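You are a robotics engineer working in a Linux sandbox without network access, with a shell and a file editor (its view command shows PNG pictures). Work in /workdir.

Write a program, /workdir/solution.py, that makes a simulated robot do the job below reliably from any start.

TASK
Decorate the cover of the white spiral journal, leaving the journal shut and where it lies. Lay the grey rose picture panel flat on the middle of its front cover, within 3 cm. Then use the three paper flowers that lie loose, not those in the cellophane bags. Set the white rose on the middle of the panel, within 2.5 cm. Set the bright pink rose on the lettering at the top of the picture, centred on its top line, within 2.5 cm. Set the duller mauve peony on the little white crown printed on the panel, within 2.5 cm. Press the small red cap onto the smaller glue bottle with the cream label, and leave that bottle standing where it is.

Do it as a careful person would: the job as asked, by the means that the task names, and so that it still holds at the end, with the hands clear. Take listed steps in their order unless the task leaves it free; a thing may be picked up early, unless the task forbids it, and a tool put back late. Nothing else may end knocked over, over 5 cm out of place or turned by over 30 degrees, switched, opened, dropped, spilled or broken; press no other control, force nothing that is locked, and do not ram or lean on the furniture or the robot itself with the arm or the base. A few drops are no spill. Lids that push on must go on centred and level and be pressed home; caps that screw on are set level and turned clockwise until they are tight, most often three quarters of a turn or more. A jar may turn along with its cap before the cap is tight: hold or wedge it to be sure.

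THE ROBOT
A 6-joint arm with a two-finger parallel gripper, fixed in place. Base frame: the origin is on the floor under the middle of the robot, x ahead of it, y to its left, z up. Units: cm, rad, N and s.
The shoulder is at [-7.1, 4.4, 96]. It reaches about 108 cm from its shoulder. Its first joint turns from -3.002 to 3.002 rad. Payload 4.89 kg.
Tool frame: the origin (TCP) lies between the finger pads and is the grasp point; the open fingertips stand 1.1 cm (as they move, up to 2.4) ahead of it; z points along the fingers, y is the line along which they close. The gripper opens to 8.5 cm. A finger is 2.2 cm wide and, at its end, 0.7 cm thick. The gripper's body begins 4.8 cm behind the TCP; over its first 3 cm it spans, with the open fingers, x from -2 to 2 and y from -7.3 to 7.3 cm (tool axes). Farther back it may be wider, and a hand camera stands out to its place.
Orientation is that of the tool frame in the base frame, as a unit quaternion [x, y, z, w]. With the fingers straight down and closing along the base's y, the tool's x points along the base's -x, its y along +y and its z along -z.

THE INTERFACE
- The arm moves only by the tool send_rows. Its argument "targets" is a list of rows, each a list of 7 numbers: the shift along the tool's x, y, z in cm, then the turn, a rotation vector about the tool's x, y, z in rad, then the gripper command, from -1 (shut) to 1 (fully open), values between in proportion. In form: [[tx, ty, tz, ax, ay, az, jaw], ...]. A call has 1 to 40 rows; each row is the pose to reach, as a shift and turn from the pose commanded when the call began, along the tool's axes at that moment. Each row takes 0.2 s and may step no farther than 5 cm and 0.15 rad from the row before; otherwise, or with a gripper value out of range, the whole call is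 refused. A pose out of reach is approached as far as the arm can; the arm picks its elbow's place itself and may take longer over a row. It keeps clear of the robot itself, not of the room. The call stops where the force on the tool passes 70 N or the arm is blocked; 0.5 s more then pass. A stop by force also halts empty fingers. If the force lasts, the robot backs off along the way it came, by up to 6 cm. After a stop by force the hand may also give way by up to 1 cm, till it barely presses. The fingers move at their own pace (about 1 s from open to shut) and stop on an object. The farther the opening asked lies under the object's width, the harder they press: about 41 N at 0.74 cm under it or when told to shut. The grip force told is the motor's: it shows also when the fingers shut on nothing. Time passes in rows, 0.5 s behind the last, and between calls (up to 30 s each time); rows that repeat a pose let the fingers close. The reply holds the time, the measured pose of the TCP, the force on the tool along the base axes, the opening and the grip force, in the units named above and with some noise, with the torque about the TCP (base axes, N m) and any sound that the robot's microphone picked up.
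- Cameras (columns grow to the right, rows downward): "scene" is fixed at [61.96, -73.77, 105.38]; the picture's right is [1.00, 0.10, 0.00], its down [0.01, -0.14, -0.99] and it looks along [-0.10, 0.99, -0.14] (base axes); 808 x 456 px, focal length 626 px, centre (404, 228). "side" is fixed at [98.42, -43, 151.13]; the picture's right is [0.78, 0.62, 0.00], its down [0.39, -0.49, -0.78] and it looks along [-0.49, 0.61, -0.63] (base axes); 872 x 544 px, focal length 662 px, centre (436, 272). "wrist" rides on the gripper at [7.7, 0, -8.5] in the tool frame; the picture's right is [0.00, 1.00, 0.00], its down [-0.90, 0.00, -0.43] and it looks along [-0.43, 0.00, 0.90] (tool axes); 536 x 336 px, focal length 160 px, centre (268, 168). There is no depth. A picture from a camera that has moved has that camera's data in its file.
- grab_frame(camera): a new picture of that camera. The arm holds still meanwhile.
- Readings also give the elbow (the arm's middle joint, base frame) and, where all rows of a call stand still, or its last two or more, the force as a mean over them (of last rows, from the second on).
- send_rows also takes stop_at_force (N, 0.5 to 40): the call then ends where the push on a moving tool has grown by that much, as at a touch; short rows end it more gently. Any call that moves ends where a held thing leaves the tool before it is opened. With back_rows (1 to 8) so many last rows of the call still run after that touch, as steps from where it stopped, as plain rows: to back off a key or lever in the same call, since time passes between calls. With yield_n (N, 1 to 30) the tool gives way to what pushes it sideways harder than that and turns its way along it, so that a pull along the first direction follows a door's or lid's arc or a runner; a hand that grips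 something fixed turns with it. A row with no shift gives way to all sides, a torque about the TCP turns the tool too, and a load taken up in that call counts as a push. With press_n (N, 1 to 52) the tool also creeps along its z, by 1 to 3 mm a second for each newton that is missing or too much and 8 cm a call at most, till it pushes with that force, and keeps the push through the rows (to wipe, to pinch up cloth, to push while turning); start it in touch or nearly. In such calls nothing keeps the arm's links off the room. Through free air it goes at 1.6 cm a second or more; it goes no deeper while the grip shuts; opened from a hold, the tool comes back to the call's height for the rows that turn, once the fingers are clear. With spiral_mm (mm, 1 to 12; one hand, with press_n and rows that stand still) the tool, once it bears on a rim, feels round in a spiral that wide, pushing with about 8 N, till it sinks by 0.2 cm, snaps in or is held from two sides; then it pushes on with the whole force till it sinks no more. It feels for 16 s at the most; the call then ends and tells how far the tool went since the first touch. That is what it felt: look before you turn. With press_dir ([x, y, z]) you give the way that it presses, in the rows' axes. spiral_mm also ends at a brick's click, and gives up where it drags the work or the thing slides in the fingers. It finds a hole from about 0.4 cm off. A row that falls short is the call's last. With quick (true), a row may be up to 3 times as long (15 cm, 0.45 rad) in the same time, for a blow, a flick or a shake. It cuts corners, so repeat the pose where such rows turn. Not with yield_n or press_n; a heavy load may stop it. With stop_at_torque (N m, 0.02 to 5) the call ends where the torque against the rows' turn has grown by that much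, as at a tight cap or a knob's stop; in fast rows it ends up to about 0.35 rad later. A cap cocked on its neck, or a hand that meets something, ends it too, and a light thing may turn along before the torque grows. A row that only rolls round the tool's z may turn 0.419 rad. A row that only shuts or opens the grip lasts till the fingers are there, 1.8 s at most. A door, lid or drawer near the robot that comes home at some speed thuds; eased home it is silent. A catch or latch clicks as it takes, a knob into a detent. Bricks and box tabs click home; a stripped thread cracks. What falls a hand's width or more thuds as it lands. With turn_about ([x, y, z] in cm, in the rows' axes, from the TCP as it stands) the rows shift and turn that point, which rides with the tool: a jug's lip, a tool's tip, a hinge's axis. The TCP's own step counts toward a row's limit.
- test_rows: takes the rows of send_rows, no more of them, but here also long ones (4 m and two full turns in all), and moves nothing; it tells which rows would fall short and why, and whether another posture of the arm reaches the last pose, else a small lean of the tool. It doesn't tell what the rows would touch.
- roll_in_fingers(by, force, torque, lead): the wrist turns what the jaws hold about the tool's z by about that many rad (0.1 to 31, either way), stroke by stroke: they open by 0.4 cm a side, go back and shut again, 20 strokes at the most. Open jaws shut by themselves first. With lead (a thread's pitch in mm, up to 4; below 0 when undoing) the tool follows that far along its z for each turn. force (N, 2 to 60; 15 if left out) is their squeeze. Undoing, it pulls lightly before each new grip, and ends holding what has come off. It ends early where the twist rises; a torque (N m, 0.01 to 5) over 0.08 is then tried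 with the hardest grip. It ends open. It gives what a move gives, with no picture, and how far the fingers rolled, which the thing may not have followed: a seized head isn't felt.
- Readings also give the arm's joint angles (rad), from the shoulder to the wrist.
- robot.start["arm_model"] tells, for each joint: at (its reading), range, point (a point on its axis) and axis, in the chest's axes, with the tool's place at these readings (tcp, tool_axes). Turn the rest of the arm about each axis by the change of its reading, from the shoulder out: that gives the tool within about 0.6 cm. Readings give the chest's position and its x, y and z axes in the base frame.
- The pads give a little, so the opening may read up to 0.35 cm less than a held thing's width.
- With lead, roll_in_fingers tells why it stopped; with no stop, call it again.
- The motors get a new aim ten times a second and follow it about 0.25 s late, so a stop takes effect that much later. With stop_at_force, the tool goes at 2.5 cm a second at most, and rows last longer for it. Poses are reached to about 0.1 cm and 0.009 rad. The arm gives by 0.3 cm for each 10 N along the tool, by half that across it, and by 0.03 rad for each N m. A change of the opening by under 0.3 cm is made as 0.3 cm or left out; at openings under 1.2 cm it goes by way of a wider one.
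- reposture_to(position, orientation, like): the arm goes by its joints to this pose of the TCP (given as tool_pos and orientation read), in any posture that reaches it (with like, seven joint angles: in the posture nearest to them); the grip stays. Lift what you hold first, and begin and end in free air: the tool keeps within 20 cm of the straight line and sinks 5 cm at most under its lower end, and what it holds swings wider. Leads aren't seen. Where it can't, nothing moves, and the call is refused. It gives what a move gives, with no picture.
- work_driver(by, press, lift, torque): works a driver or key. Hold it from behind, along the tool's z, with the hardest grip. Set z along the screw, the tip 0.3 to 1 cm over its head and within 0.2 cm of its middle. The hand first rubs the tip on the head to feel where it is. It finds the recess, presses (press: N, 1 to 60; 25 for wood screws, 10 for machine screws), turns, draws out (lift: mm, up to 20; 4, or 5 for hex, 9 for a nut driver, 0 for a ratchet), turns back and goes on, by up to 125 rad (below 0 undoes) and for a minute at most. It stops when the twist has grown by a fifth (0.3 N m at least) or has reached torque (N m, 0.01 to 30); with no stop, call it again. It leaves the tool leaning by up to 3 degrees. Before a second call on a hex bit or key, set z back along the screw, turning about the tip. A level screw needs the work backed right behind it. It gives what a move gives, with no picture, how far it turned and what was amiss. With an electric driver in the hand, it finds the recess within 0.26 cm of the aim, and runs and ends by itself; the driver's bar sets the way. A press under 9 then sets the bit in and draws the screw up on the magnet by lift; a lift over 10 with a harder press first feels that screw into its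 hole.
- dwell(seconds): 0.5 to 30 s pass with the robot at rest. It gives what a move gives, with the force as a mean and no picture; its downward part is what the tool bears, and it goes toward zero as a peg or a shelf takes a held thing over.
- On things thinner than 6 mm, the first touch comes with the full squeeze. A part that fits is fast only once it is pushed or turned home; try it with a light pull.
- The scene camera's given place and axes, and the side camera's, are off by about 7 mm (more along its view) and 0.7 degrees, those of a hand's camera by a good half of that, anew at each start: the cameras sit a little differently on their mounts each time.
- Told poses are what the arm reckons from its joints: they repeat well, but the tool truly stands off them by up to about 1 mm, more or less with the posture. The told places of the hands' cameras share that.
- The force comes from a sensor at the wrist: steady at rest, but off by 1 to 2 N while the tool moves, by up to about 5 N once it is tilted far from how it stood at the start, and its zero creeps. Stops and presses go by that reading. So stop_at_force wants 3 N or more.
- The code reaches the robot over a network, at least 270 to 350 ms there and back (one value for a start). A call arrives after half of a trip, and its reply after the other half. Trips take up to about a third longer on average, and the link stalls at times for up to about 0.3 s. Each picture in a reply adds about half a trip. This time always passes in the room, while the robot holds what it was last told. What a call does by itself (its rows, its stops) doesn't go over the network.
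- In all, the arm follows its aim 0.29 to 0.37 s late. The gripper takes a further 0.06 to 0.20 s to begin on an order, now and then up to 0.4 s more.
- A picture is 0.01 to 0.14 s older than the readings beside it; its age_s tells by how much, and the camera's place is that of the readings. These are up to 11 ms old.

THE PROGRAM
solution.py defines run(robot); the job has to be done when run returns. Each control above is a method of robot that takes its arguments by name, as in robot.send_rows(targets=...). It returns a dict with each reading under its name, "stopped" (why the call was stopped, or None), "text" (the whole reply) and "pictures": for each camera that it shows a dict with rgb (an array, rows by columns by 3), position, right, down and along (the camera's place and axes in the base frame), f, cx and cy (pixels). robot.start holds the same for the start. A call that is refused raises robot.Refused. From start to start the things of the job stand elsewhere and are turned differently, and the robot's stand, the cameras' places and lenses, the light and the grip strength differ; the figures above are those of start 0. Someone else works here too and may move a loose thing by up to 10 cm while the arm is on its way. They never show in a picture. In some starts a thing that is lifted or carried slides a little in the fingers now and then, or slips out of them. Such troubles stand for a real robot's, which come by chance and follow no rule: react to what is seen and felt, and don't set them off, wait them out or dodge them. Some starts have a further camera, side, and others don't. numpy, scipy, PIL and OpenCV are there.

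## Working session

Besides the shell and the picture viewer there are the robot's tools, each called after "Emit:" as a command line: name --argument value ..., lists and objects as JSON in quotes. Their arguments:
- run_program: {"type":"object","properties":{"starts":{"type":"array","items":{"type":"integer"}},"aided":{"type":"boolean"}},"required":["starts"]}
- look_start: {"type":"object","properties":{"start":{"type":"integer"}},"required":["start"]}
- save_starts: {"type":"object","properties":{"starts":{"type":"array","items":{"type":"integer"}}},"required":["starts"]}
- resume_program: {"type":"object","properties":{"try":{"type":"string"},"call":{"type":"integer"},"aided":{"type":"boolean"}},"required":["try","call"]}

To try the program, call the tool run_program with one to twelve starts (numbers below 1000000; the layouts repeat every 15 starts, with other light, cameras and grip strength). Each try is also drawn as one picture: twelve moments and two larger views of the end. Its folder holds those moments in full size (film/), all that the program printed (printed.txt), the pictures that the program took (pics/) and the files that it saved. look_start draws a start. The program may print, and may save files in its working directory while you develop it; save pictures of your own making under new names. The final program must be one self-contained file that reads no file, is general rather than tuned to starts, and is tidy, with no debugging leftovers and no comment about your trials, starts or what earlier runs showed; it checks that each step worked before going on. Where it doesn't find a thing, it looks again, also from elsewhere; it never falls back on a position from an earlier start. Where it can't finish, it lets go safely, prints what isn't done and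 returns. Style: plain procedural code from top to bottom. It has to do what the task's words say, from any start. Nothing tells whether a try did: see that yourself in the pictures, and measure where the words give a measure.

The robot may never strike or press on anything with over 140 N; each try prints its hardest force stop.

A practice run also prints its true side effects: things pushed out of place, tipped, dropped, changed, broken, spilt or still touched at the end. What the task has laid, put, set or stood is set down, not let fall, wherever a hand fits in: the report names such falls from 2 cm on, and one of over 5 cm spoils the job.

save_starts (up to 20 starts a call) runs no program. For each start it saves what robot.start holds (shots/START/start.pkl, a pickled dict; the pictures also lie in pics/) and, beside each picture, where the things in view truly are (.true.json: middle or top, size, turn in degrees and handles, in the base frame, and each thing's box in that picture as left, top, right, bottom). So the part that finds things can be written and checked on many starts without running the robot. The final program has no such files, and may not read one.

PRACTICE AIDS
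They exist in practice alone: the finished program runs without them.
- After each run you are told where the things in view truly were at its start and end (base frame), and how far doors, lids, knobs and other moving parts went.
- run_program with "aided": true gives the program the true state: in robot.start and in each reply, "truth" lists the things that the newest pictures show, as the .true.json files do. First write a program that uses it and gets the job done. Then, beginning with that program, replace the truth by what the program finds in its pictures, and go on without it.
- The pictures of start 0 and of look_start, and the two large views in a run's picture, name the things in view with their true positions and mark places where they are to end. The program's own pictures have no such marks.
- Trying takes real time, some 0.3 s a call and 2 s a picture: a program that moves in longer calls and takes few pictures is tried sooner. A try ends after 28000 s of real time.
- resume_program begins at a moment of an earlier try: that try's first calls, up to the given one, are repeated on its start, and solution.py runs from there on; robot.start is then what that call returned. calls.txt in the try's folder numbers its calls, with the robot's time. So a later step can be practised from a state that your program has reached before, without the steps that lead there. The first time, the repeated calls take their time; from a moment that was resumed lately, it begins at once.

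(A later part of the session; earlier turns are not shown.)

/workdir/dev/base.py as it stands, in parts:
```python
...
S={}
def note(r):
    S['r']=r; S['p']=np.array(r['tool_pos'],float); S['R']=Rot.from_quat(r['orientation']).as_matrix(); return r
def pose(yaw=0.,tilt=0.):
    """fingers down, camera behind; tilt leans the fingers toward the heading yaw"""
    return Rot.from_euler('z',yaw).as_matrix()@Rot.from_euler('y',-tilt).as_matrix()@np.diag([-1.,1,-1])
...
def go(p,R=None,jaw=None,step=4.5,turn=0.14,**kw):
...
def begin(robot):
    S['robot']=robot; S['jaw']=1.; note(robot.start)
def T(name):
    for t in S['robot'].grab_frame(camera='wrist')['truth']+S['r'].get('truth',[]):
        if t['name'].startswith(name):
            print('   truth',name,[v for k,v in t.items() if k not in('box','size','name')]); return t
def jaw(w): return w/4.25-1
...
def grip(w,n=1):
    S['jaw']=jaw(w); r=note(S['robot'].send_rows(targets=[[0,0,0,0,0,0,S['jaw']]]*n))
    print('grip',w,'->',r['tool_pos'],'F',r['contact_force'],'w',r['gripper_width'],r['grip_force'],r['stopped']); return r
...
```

Emit:
resume_program --try "runs/009_start1" --call 60 --aided true

```text
start 1: the program ran to its end; ended at 188 s after 67 calls; force stops 0; side effects: none; picture: runs/011_start1/film.png
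truly, at the start (base frame, cm): rose picture panel middle [48.9, 52.2, 75.1], turned -90.0 degrees; front of the white journal top [96.0, 21.2, 77.0], turned -90.0 degrees; full-blown white paper rose middle [82.9, 37.5, 76.0], turned -90.0 degrees; full-blown pink paper rose middle [83.7, 40.8, 76.0], turned -90.0 degrees; back of the picture panel, along its top edge top [54.3, 52.2, 75.0], turned 90.0 degrees; paper peony middle [70.7, 38.3, 76.0], turned -90.0 degrees; lower right corner of the picture panel top [45.3, 49.4, 75.1], turned -90.0 degrees; paper glue bottle middle [41.4, 13.4, 80.6], turned -144.0 degrees; white card offcut middle [57.5, 58.0, 75.0], its own corners [[57.2, 63.0, 75.0], [56.5, 53.0, 75.0], [57.9, 53.0, 75.0], [58.6, 62.9, 75.0]], 100% lying open; black card offcut middle [61.5, 57.0, 75.0], its own corners [[59.5, 62.1, 75.0], [61.8, 51.5, 75.0], [63.5, 51.9, 75.0], [61.3, 62.5, 75.0]], 100% lying open; card sheet middle [70.9, 21.1, 75.2], its own corners [[56.7, 31.8, 75.2], [57.2, 9.8, 75.2], [85.2, 10.4, 75.2], [84.6, 32.4, 75.2]], 100% lying open
truly, at the end (base frame, cm): rose picture panel middle [95.7, 21.0, 77.1], turned -89.0 degrees; front of the white journal top [96.0, 21.2, 77.0], turned -90.0 degrees; full-blown white paper rose middle [83.0, 37.5, 76.0], turned -91.0 degrees; full-blown pink paper rose middle [83.7, 40.8, 76.0], turned -89.0 degrees; back of the picture panel, along its top edge top [101.1, 21.1, 77.0], turned 91.0 degrees; paper peony middle [70.6, 38.3, 76.1], turned -91.0 degrees; lower right corner of the picture panel top [92.1, 18.1, 77.2], turned -89.0 degrees; paper glue bottle middle [41.4, 13.4, 80.6], turned -144.0 degrees; large cream paper rose middle [80.9, 45.2, 76.1], turned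 -33.0 degrees; large cream paper rose middle [82.3, 48.5, 75.9], turned -103.0 degrees; large deep pink paper rose middle [84.5, 45.1, 76.1], turned -87.0 degrees; bag of deep pink roses middle [84.3, 47.6, 75.8]; large deep pink paper rose middle [85.3, 48.6, 75.9], turned 99.0 degrees; medium deep pink paper rose middle [87.5, 45.5, 76.0], turned -58.0 degrees; card sheet middle [70.9, 21.1, 75.2], its own corners [[56.7, 31.8, 75.2], [57.2, 9.8, 75.2], [85.2, 10.4, 75.2], [84.6, 32.4, 75.2]], 100% lying open; black card offcut middle [61.5, 57.0, 75.0], its own corners [[59.5, 62.1, 75.0], [61.8, 51.5, 75.0], [63.5, 51.9, 75.0], [61.3, 62.5, 75.0]], 100% lying open
truly, parts that move: white journal cover turns from 0 (shut) to 180 (open) degrees: -0 at the start, -0 to -0 on the way, -0 at the end; first chipboard page of the white journal turns from 0 (shut) to 180 (open) degrees: -0 at the start, -0 to -0 on the way, -0 at the end; second chipboard page of the white journal turns from 0 (shut) to 180 (open) degrees: -0 at the start, -0 to -0 on the way, -0 at the end; third chipboard page of the white journal turns from 0 (shut) to 180 (open) degrees: -0 at the start, -0 to -0 on the way, -0 at the end; fourth chipboard page of the white journal turns from 0 (shut) to 180 (open) degrees: -0 at the start, -0 to -0 on the way, -0 at the end; fifth chipboard page of the white journal turns from 0 (shut) to 180 (open) degrees: -0 at the start, -0 to -0 on the way, -0 at the end; sixth chipboard page of the white journal turns from 0 (shut) to 180 (open) degrees: -0 at the start, -0 to -0 on the way, -0 at the end; seventh chipboard page of the white journal turns from 0 (shut) to 180 (open) degrees: -0 at the start, -0 to -0 on the way, -0 at the end
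 0.7 
2.78 2.85 0.6 | 2.85 0.4 
2.47 2.96 9.6 | 2.51 2.6 stopped in row 3: the held thing left the tool; th
   truth full-blown white [[82.9, 37.5, 76.0], -90.0, 0, [75.2, 76.8]]
go [82.9  37.5  79.65] -> [82.87, 37.44, 79.63] F [0.7, -0.5, -0.1] w 2.55 2.1 
   truth full-blown white [[82.9, 37.4, 78.0], -90.0, 1, [77.2, 78.8]]
go [82.9  37.5  77.65] -> [82.92, 37.54, 77.66] F [0.7, -0.7, 0.3] w 2.55 2.1 
grip 5 -> [82.92, 37.54, 77.64] F [0.6, -0.7, 0.1] w 5.02 0.1 None
go [82.9  37.5  82.65] -> [82.91, 37.55, 82.71] F [0.1, -0.7, 0.0] w 5.02 0.1 
   truth full-blown white [[83.0, 37.5, 76.0], -89.0, 0, [75.2, 76.8]]
   truth full-blown pink [[83.7, 40.8, 76.0], -90.0, 0, [75.2, 76.8]]
go [83.7 40.8 84. ] -> [83.67, 40.81, 83.97] F [0.1, -0.9, 0.2] w 5.02 0.0 
go [83.7  40.8  79.65] -> [83.77, 40.8, 79.69] F [0.9, -0.3, 0.0] w 5.02 0.0 
go [83.7  40.8  77.65] -> [83.63, 40.8, 77.63] F [0.6, -0.6, 0.2] w 5.02 0.1 
3.92 3.91 0.0 | 3.91 0.1 
3.61 3.61 0.0 | 3.61 0.0 
3.3 3.34 0.3 | 3.34 0.6 
2.99 2.85 1.5 | 2.85 1.9 
   truth full-blown pink [[83.7, 40.8, 76.0], -89.0, 0, [75.2, 76.8]]
go [83.7  40.8  79.65] -> [83.78, 40.73, 79.53] F [0.8, -0.6, 0.2] w 2.85 1.7 
   truth full-blown pink [[83.8, 40.7, 77.8], -90.0, 0, [77.0, 78.7]]
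go [83.7  40.8  77.65] -> [83.7, 40.82, 77.71] F [0.6, -0.7, -0.2] w 2.85 1.2 
grip 5 -> [83.7, 40.82, 77.71] F [0.8, -0.8, -0.1] w 5.02 0.1 None
go [83.7  40.8  82.65] -> [83.69, 40.79, 82.55] F [0.7, -0.7, 0.2] w 5.02 0.1 
   truth full-blown pink [[83.7, 40.8, 76.0], -89.0, 0, [75.2, 76.8]]
   truth paper peony [[70.7, 38.3, 76.0], -90.0, 0, [75.2, 76.9]]
go [70.7 40.2 84. ] -> [70.69, 40.31, 84.02] F [0.7, -0.3, -0.2] w 5.02 0.1 
go [70.7  40.2  79.65] -> [70.68, 40.13, 79.69] F [0.4, -0.6, -0.5] w 5.02 0.1 
go [70.7  40.2  77.65] -> [70.76, 40.21, 77.65] F [0.5, -0.6, 0.3] w 5.02 0.0 
3.32 3.27 0.0 | 3.27 0.2 
3.01 3.0 0.0 | 3.0 0.0 
2.7 2.7 0.2 | 2.7 0.0 
2.39 2.43 0.8 | 2.43 0.9 stopped in row 3: the held thing left the tool; th
   truth paper peony [[70.7, 38.3, 76.1], -91.0, 0, [75.2, 76.9]]
go [70.7  40.2  79.65] -> [70.69, 40.21, 79.63] F [0.6, -0.6, -0.1] w 2.43 1.0 
   truth paper peony [[70.6, 38.3, 78.0], -91.0, 1, [77.1, 78.8]]
go [70.7  40.2  77.65] -> [70.68, 40.19, 77.66] F [0.4, -0.4, 0.5] w 2.43 0.8 
grip 5 -> [70.68, 40.19, 77.67] F [0.4, -0.1, 0.3] w 5.02 0.0 None
go [70.7  40.2  82.65] -> [70.64, 40.21, 82.69] F [0.7, -0.3, -0.1] w 5.02 0.1 
   truth paper peony [[70.6, 38.3, 76.1], -91.0, 0, [75.2, 76.9]]
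```

```bash
cd /workdir; head -14 runs/011_start1/printed.txt | cut -c1-100; cat > dev/e3.py <<'E'
def run(robot):
    begin(robot); S['jaw']=jaw(5.5)
    def step(ww,n=1):
        r=note(robot.send_rows(targets=[[0,0,0,0,0,0,jaw(ww)]]*n)); S['jaw']=jaw(ww)
        r2=robot.dwell(seconds=0.5)
        return f"{ww:.2f}:{r['gripper_width']}/{r['grip_force']}>{r2['gripper_width']}/{r2['grip_force']}{'!' if r['stopped'] else ''}"
    print(*[step(w) for w in (4,3.7,3.4,3.05,2.7,2.3,1.9,2.9,2.8,2.7,2.6,2.5)])
    t=np.radians(0)
    for name,hd,dy,ws in (('full-blown white',76,0,(3.3,3.1,2.9,2.7,2.5,2.3,2.1)),('full-blown pink',76,0,(3.3,3.1,2.9,2.7,2.5)),('paper peony',90,1.9,(2.7,2.5,2.3,2.1,1.9))):
        R=pose(np.radians(hd),t)
        c=np.array(T(name)['centre'])+[0,dy,0]
        go([c[0],c[1],84],R,jaw(5))
        g=np.array([c[0],c[1],75.2+0.15])-2.3*R[:,2]
        go(g+[0,0,2],R)
        go(g,R,step=0.5,stop_at_force=4)
        for ww in ws:
            print(step(3.9),step(ww))
        grip(5); go(g+[0,0,3],R); T(name)
E
cat dev/base.py dev/e3.py > solution.py
```

```text
   truth full-blown white [[82.9, 37.5, 76.0], -90.0, 0, [75.2, 76.8]]
go [82.9 37.5 84. ] -> [82.85, 37.5, 84.09] F [0.3, -1.3, 0.5] w 5.02 0.1 
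go [82.9  37.5  79.65] -> [82.96, 37.54, 79.68] F [0.8, -0.7, -0.1] w 5.02 0.1 
go [82.9  37.5  77.65] -> [82.9, 37.52, 77.6] F [0.4, 0.2, 0.4] w 5.02 0.0 
4.02 3.99 0.0 | 3.99 0.1 
3.71 3.72 0.1 | 3.72 0.1 
3.4 3.38 0.2 | 3.38 0.1 
3.09 3.12 0.3 | 3.12 0.7 
2.78 2.85 0.6 | 2.85 0.4 
2.47 2.96 9.6 | 2.51 2.6 stopped in row 3: the held thing left the tool; th
   truth full-blown white [[82.9, 37.5, 76.0], -90.0, 0, [75.2, 76.8]]
go [82.9  37.5  79.65] -> [82.87, 37.44, 79.63] F [0.7, -0.5, -0.1] w 2.55 2.1 
   truth full-blown white [[82.9, 37.4, 78.0], -90.0, 1, [77.2, 78.8]]
go [82.9  37.5  77.65] -> [82.92, 37.54, 77.66] F [0.7, -0.7, 0.3] w 2.55 2.1 
```

Emit:
resume_program --try "runs/009_start1" --call 60 --aided true

```text
start 1: the program ran to its end; ended at 256 s after 113 calls; force stops 0; side effects: none; picture: runs/012_start1/film.png
truly, at the start (base frame, cm): rose picture panel middle [48.9, 52.2, 75.1], turned -90.0 degrees; front of the white journal top [96.0, 21.2, 77.0], turned -90.0 degrees; full-blown white paper rose middle [82.9, 37.5, 76.0], turned -90.0 degrees; full-blown pink paper rose middle [83.7, 40.8, 76.0], turned -90.0 degrees; back of the picture panel, along its top edge top [54.3, 52.2, 75.0], turned 90.0 degrees; paper peony middle [70.7, 38.3, 76.0], turned -90.0 degrees; lower right corner of the picture panel top [45.3, 49.4, 75.1], turned -90.0 degrees; paper glue bottle middle [41.4, 13.4, 80.6], turned -144.0 degrees; white card offcut middle [57.5, 58.0, 75.0], its own corners [[57.2, 63.0, 75.0], [56.5, 53.0, 75.0], [57.9, 53.0, 75.0], [58.6, 62.9, 75.0]], 100% lying open; black card offcut middle [61.5, 57.0, 75.0], its own corners [[59.5, 62.1, 75.0], [61.8, 51.5, 75.0], [63.5, 51.9, 75.0],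 [61.3, 62.5, 75.0]], 100% lying open; card sheet middle [70.9, 21.1, 75.2], its own corners [[56.7, 31.8, 75.2], [57.2, 9.8, 75.2], [85.2, 10.4, 75.2], [84.6, 32.4, 75.2]], 100% lying open
truly, at the end (base frame, cm): rose picture panel middle [95.7, 21.0, 77.1], turned -89.0 degrees; front of the white journal top [96.0, 21.2, 77.0], turned -90.0 degrees; full-blown white paper rose middle [82.9, 37.4, 76.0], turned -90.0 degrees; full-blown pink paper rose middle [83.7, 40.6, 76.0], turned -98.0 degrees; back of the picture panel, along its top edge top [101.1, 21.1, 77.0], turned 91.0 degrees; paper peony middle [70.5, 38.3, 76.1], turned -93.0 degrees; lower right corner of the picture panel top [92.1, 18.1, 77.2], turned -89.0 degrees; paper glue bottle middle [41.4, 13.4, 80.6], turned -144.0 degrees; large cream paper rose middle [80.3, 45.2, 76.1], turned -35.0 degrees; large cream paper rose middle [81.9, 48.1, 75.9], turned -108.0 degrees; large deep pink paper rose middle [84.2, 44.7, 76.1], turned -94.0 degrees; bag of deep pink roses middle [83.9, 47.0, 76.0]; large deep pink paper rose middle [84.9, 47.9, 75.9], turned 89.0 degrees; medium deep pink paper rose middle [87.1, 44.8, 76.0], turned -71.0 degrees; small pale pink paper rose middle [87.9, 48.1, 75.7], turned 13.0 degrees; card sheet middle [70.9, 21.1, 75.2], its own corners [[56.7, 31.8, 75.2], [57.2, 9.8, 75.2], [85.2, 10.4, 75.2], [84.6, 32.4, 75.2]], 100% lying open
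truly, parts that move: white journal cover turns from 0 (shut) to 180 (open) degrees: -0 at the start, -0 to -0 on the way, -0 at the end; first chipboard page of the white journal turns from 0 (shut) to 180 (open) degrees: -0 at the start, -0 to -0 on the way, -0 at the end; second chipboard page of the white journal turns from 0 (shut) to 180 (open) degrees: -0 at the start, -0 to -0 on the way, -0 at the end; third chipboard page of the white journal turns from 0 (shut) to 180 (open) degrees: -0 at the start, -0 to -0 on the way, -0 at the end; fourth chipboard page of the white journal turns from 0 (shut) to 180 (open) degrees: -0 at the start, -0 to -0 on the way, -0 at the end; fifth chipboard page of the white journal turns from 0 (shut) to 180 (open) degrees: -0 at the start, -0 to -0 on the way, -0 at the end; sixth chipboard page of the white journal turns from 0 (shut) to 180 (open) degrees: -0 at the start, -0 to -0 on the way, -0 at the end; seventh chipboard page of the white journal turns from 0 (shut) to 180 (open) degrees: -0 at the start, -0 to -0 on the way, -0 at the end
0 2.30:2.28/0.1>2.28/0.1 1.90:1.86/0.0>1.86/0.3 2.90:2.89/0.1>2.89/0.0 2.80:2.89/0.0>2.89/0.2 2.70:2.58/0.0>2.58/0.1 2.60:2.58/0.1>2.58/0.0 2.50:2.58/0.1>2.58/0.1
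   truth full-blown white [[82.9, 37.5, 76.0], -90.0, 0, [75.2, 76.8]]
go [82.9 37.5 84. ] -> [82.85, 37.5, 84.05] F [0.4, -0.2, 0.1] w 5.02 0.1 
go [82.9  37.5  79.65] -> [82.96, 37.53, 79.71] F [0.2, -0.9, 0.2] w 5.02 0.0 
go [82.9  37.5  77.65] -> [82.88, 37.51, 77.56] F [0.4, -0.8, 0.3] w 5.02 0.0 
3.90:3.88/0.2>3.88/0.0 3.30:3.27/0.0>3.27/0.1
3.90:3.88/0.0>3.88/0.1 3.10:3.12/0.3>3.12/0.4
3.90:3.91/0.1>3.91/0.0 2.90:2.89/1.2>2.89/0.5
3.90:3.95/0.1>3.95/0.0 2.70:2.43/14.4>2.81/0.7
3.90:3.88/0.1>3.88/0.0 2.50:2.62/2.1>2.58/1.9
3.90:3.95/0.1>3.95/0.1 2.30:2.47/3.7>2.43/3.0
3.90:3.88/0.0>3.88/0.1 2.10:2.32/5.0>2.32/4.8
grip 5 -> [82.89, 37.5, 77.59] F [0.2, -0.7, 0.7] w 5.05 0.0 None
go [82.9  37.5  80.65] -> [82.9, 37.51, 80.69] F [0.6, -0.4, -0.3] w 5.05 0.1 
   truth full-blown white [[82.9, 37.5, 76.0], -89.0, 0, [75.2, 76.8]]
   truth full-blown pink [[83.7, 40.8, 76.0], -90.0, 0, [75.2, 76.8]]
go [83.7 40.8 84. ] -> [83.67, 40.71, 84.0] F [0.5, -0.1, -0.3] w 5.05 0.0 
go [83.7  40.8  79.65] -> [83.71, 40.83, 79.61] F [0.5, -0.1, 0.2] w 5.05 0.0 
go [83.7  40.8  77.65] -> [83.76, 40.85, 77.69] F [0.3, -1.0, 0.5] w 5.05 0.0 
3.90:3.95/0.3>3.95/0.2 3.30:3.34/0.3>3.34/0.5
3.90:3.95/0.2>3.95/0.1 3.10:3.08/0.5>3.08/1.0
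3.90:3.95/0.0>3.95/0.1 2.90:2.74/15.0>2.93/0.7
3.90:3.91/0.1>3.91/0.1 2.70:2.81/2.1>2.81/1.1!
3.90:3.95/0.1>3.95/0.0 2.50:2.58/2.4>2.58/2.5
grip 5 -> [83.74, 40.81, 77.65] F [0.2, -0.2, 0.0] w 5.05 0.0 None
go [83.7  40.8  80.65] -> [83.68, 40.8, 80.78] F [0.7, -0.3, 0.5] w 5.05 0.1 
   truth full-blown pink [[83.7, 40.6, 76.0], -98.0, 0, [75.2, 76.8]]
   truth paper peony [[70.7, 38.3, 76.0], -90.0, 0, [75.2, 76.9]]
go [70.7 40.2 84. ] -> [70.61, 40.25, 83.87] F [0.9, 0.2, 0.2] w 5.05 0.1 
go [70.7  40.2  79.65] -> [70.84, 40.19, 79.65] F [0.2, -0.6, -0.1] w 5.05 0.1 
go [70.7  40.2  77.65] -> [70.63, 40.24, 77.72] F [0.7, -0.9, 0.0] w 5.05 0.1 
3.90:3.95/0.1>3.95/0.0 2.70:2.77/0.0>2.77/0.1
3.90:3.95/0.0>3.95/0.2 2.50:2.47/1.0>2.47/0.9
3.90:3.88/0.2>3.88/0.0 2.30:2.36/1.0>2.36/0.9
3.90:3.91/0.0>3.91/0.1 2.10:2.43/2.3>2.24/7.6!
3.90:3.95/0.1>3.95/0.0 1.90:1.86/4.6>1.86/4.5
grip 5 -> [70.63, 40.24, 77.64] F [0.1, -1.0, 0.0] w 5.02 0.0 None
go [70.7  40.2  80.65] -> [70.68, 40.18, 80.67] F [0.3, -0.3, 0.4] w 5.02 0.0 
   truth paper peony [[70.5, 38.3, 76.1], -93.0, 0, [75.2, 76.9]]
```

```bash
cd /workdir; awk '{printf "%s:%s:%s ", $1,$2,substr($4,1,4)}' runs/010_start1/calls.txt | cut -c700-; cat > dev/e3.py <<'E'
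def run(robot):
    begin(robot); print(robot.start['tool_pos'],robot.start['gripper_width'])
E
cat dev/base.py dev/e3.py > solution.py
```

```text
:79.6:grab 57:81.5:send 58:85.2:send 59:89.0:repo 60:91.7:send 61:92.0:grab 62:92.6:grab 63:95.6:send 64:97.0:send 65:97.4:grab 66:99.8:send 67:100.1:grab 68:101.8:send 69:103.6:send 70:105.4:send 71:107.9:send 72:108.3:grab 73:110.5:send 74:110.9:grab 75:114.4:send 76:114.8:grab 77:117.2:send 78:117.7:grab 79:119.4:send 80:121.7:send 81:122.0:grab 82:122.6:grab 83:125.3:send 84:126.7:send 85:127.1:grab 86:129.4:send 87:129.7:grab 88:131.5:send 89:132.9:send 90:134.9:send 91:137.1:send 92:137.5:grab 93:138.8:send 94:139.2:grab 95:142.9:send 96:143.2:grab 97:145.9:send 98:146.3:grab 99:148.0:send 100:150.2:send 101:150.6:grab 102:151.2:grab 103:154.3:send 104:155.7:send 105:156.0:grab 106:158.4:send 107:158.8:grab 108:160.5:send 109:162.3:send 110:163.9:send 111:166.0:send 112:166.3:grab 113:168.3:send 114:168.7:grab 115:172.8:send 116:173.2:grab 117:175.8:send 118:176.1:grab 119:177.9:send 120:180.1:send 121:180.4:grab 122:182.8:send 123:183.2:grab 124:185.9:send 125:186.3:grab 126:188.7:send 127:189.1:grab 128:190.4:send 129:192.4:send 130:192.8:grab 131:194.5:send 132:196.4:send 133:198.2:send 134:199.8:send 135:200.1:grab 136:201.8:send 137:202.2:grab 138:202.8:grab 139:204.9:send 140:205.4:grab 141:206.0:grab 142:207.3:send 143:207.7:grab 144:211.1:send 145:211.4:grab 146:211.9:grab 147:214.4:send 148:214.8:grab 149:217.2:send 150:217.5:grab 151:219.9:send 152:220.2:grab 153:222.4:send 154:223.8:send 155:224.2:grab 156:224.7:grab 157:225.2:grab 
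```

Emit:
resume_program --try "runs/010_start1" --call 95

```text
start 1: the program ran to its end; ended at 143 s after 0 calls; force stops 0; side effects: none; picture: runs/013_start1/film.png
truly, at the start (base frame, cm): rose picture panel middle [48.9, 52.2, 75.1], turned -90.0 degrees; front of the white journal top [96.0, 21.2, 77.0], turned -90.0 degrees; full-blown white paper rose middle [82.9, 37.5, 76.0], turned -90.0 degrees; full-blown pink paper rose middle [83.7, 40.8, 76.0], turned -90.0 degrees; back of the picture panel, along its top edge top [54.3, 52.2, 75.0], turned 90.0 degrees; paper peony middle [70.7, 38.3, 76.0], turned -90.0 degrees; lower right corner of the picture panel top [45.3, 49.4, 75.1], turned -90.0 degrees; paper glue bottle middle [41.4, 13.4, 80.6], turned -144.0 degrees; white card offcut middle [57.5, 58.0, 75.0], its own corners [[57.2, 63.0, 75.0], [56.5, 53.0, 75.0], [57.9, 53.0, 75.0], [58.6, 62.9, 75.0]], 100% lying open; black card offcut middle [61.5, 57.0, 75.0], its own corners [[59.5, 62.1, 75.0], [61.8, 51.5, 75.0], [63.5, 51.9, 75.0], [61.3, 62.5, 75.0]], 100% lying open; card sheet middle [70.9, 21.1, 75.2], its own corners [[56.7, 31.8, 75.2], [57.2, 9.8, 75.2], [85.2, 10.4, 75.2], [84.6, 32.4, 75.2]], 100% lying open
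truly, at the end (base frame, cm): rose picture panel middle [95.7, 21.0, 77.1], turned -89.0 degrees; front of the white journal top [96.0, 21.2, 77.0], turned -90.0 degrees; full-blown white paper rose middle [95.9, 21.0, 78.0], turned -149.0 degrees; full-blown pink paper rose middle [83.7, 40.8, 76.0], turned -89.0 degrees; back of the picture panel, along its top edge top [101.1, 21.1, 77.0], turned 91.0 degrees; paper peony middle [70.7, 38.3, 76.0], turned -90.0 degrees; lower right corner of the picture panel top [92.1, 18.1, 77.2], turned -89.0 degrees; paper glue bottle middle [41.4, 13.4, 80.6], turned -144.0 degrees; white journal cover middle [96.0, 22.0, 76.9], turned to -0.0 degrees (shut 0.0, open 180.0); first chipboard page of the white journal middle [96.0, 22.2, 76.7], turned to -0.0 degrees (shut 0.0, open 180.0); second chipboard page of the white journal middle [96.0, 22.2, 76.5], turned to -0.0 degrees (shut 0.0, open 180.0); third chipboard page of the white journal middle [96.0, 22.2, 76.3], turned to -0.0 degrees (shut 0.0, open 180.0); fourth chipboard page of the white journal middle [96.0, 22.2, 76.2], turned to -0.0 degrees (shut 0.0, open 180.0); fifth chipboard page of the white journal middle [96.0, 22.2, 76.0], turned to -0.0 degrees (shut 0.0, open 180.0); sixth chipboard page of the white journal middle [96.0, 22.2, 75.8], turned to -0.0 degrees (shut 0.0, open 180.0); seventh chipboard page of the white journal middle [96.0, 22.2, 75.7], turned to -0.0 degrees (shut 0.0, open 180.0)
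truly, parts that move: white journal cover turns from 0 (shut) to 180 (open) degrees: -0 at the start, -0 to -0 on the way, -0 at the end; first chipboard page of the white journal turns from 0 (shut) to 180 (open) degrees: -0 at the start, -0 to -0 on the way, -0 at the end; second chipboard page of the white journal turns from 0 (shut) to 180 (open) degrees: -0 at the start, -0 to -0 on the way, -0 at the end; third chipboard page of the white journal turns from 0 (shut) to 180 (open) degrees: -0 at the start, -0 to -0 on the way, -0 at the end; fourth chipboard page of the white journal turns from 0 (shut) to 180 (open) degrees: -0 at the start, -0 to -0 on the way, -0 at the end; fifth chipboard page of the white journal turns from 0 (shut) to 180 (open) degrees: -0 at the start, -0 to -0 on the way, -0 at the end; sixth chipboard page of the white journal turns from 0 (shut) to 180 (open) degrees: -0 at the start, -0 to -0 on the way, -0 at the end; seventh chipboard page of the white journal turns from 0 (shut) to 180 (open) degrees: -0 at the start, -0 to -0 on the way, -0 at the end
[100.04, 20.74, 82.41] 2.51
```

Emit:
resume_program --try "runs/010_start1" --call 115

```text
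start 1: the program ran to its end; ended at 174 s after 0 calls; force stops 0; side effects: rose mauve is still touched; picture: runs/014_start1/film.png
truly, at the start (base frame, cm): rose picture panel middle [48.9, 52.2, 75.1], turned -90.0 degrees; front of the white journal top [96.0, 21.2, 77.0], turned -90.0 degrees; full-blown white paper rose middle [82.9, 37.5, 76.0], turned -90.0 degrees; full-blown pink paper rose middle [83.7, 40.8, 76.0], turned -90.0 degrees; back of the picture panel, along its top edge top [54.3, 52.2, 75.0], turned 90.0 degrees; paper peony middle [70.7, 38.3, 76.0], turned -90.0 degrees; lower right corner of the picture panel top [45.3, 49.4, 75.1], turned -90.0 degrees; paper glue bottle middle [41.4, 13.4, 80.6], turned -144.0 degrees; white card offcut middle [57.5, 58.0, 75.0], its own corners [[57.2, 63.0, 75.0], [56.5, 53.0, 75.0], [57.9, 53.0, 75.0], [58.6, 62.9, 75.0]], 100% lying open; black card offcut middle [61.5, 57.0, 75.0], its own corners [[59.5, 62.1, 75.0], [61.8, 51.5, 75.0], [63.5, 51.9, 75.0], [61.3, 62.5, 75.0]], 100% lying open; card sheet middle [70.9, 21.1, 75.2], its own corners [[56.7, 31.8, 75.2], [57.2, 9.8, 75.2], [85.2, 10.4, 75.2], [84.6, 32.4, 75.2]], 100% lying open
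truly, at the end (base frame, cm): rose picture panel middle [95.7, 21.0, 77.1], turned -89.0 degrees; front of the white journal top [96.0, 21.2, 77.0], turned -90.0 degrees; full-blown white paper rose middle [95.9, 21.0, 78.0], turned -149.0 degrees; full-blown pink paper rose middle [83.7, 40.8, 76.0], turned -89.0 degrees; back of the picture panel, along its top edge top [101.1, 21.2, 77.0], turned 91.0 degrees; paper peony middle [90.5, 18.0, 80.4], turned -167.0 degrees; lower right corner of the picture panel top [92.1, 18.1, 77.2], turned -89.0 degrees; paper glue bottle middle [41.4, 13.4, 80.6], turned -144.0 degrees; white journal cover middle [96.0, 22.0, 76.9], turned to -0.0 degrees (shut 0.0, open 180.0); first chipboard page of the white journal middle [96.0, 22.2, 76.7], turned to -0.0 degrees (shut 0.0, open 180.0); second chipboard page of the white journal middle [96.0, 22.2, 76.5], turned to -0.0 degrees (shut 0.0, open 180.0); third chipboard page of the white journal middle [96.0, 22.2, 76.3], turned to -0.0 degrees (shut 0.0, open 180.0); fourth chipboard page of the white journal middle [96.0, 22.2, 76.2], turned to -0.0 degrees (shut 0.0, open 180.0); fifth chipboard page of the white journal middle [96.0, 22.2, 76.0], turned to -0.0 degrees (shut 0.0, open 180.0); sixth chipboard page of the white journal middle [96.0, 22.2, 75.8], turned to -0.0 degrees (shut 0.0, open 180.0); seventh chipboard page of the white journal middle [96.0, 22.2, 75.7], turned to -0.0 degrees (shut 0.0, open 180.0)
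truly, parts that move: white journal cover turns from 0 (shut) to 180 (open) degrees: -0 at the start, -0 to -0 on the way, -0 at the end; first chipboard page of the white journal turns from 0 (shut) to 180 (open) degrees: -0 at the start, -0 to -0 on the way, -0 at the end; second chipboard page of the white journal turns from 0 (shut) to 180 (open) degrees: -0 at the start, -0 to -0 on the way, -0 at the end; third chipboard page of the white journal turns from 0 (shut) to 180 (open) degrees: -0 at the start, -0 to -0 on the way, -0 at the end; fourth chipboard page of the white journal turns from 0 (shut) to 180 (open) degrees: -0 at the start, -0 to -0 on the way, -0 at the end; fifth chipboard page of the white journal turns from 0 (shut) to 180 (open) degrees: -0 at the start, -0 to -0 on the way, -0 at the end; sixth chipboard page of the white journal turns from 0 (shut) to 180 (open) degrees: -0 at the start, -0 to -0 on the way, -0 at the end; seventh chipboard page of the white journal turns from 0 (shut) to 180 (open) degrees: -0 at the start, -0 to -0 on the way, -0 at the end
[91.45, 18.17, 82.22] 2.05
```

```bash
cd /workdir; cat > dev/e4.py <<'E'
import json
def run(robot):
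    begin(robot)
    seen={}
    def shot(tag):
        g=robot.grab_frame(camera='wrist')
        for t in g['truth']: seen[t['name']+str(t.get('centre',''))]=t
        log.append(dict(tag=tag,truth=g['truth'],pos=S['r']['tool_pos'],quat=S['r']['orientation'],q=S['r']['joint angles']))
    log=[]
    def v(tag,p,yaw=0,tilt=0):
        go(p,pose(np.radians(yaw),np.radians(tilt)),1); shot(tag)
    go([S['p'][0],S['p'][1],105])
    v('near',[40,0,105])
    v('near2',[42,25,103])
    v('edge',[30,52,98])
    v('panel',[45,55,92])
    v('cal1',[66,36,93],-50)
    v('cal2',[66,36,93],30)
    v('cal3',[66,36,93],115)
    v('roses',[84,38,90],25)
    v('journal',[88,22,98],10)
    json.dump(log,open('log.json','w'))
E
cat dev/base.py dev/e4.py | sed "s/^    print('go'.*$//" > solution.py
```

```text
(no output)
```

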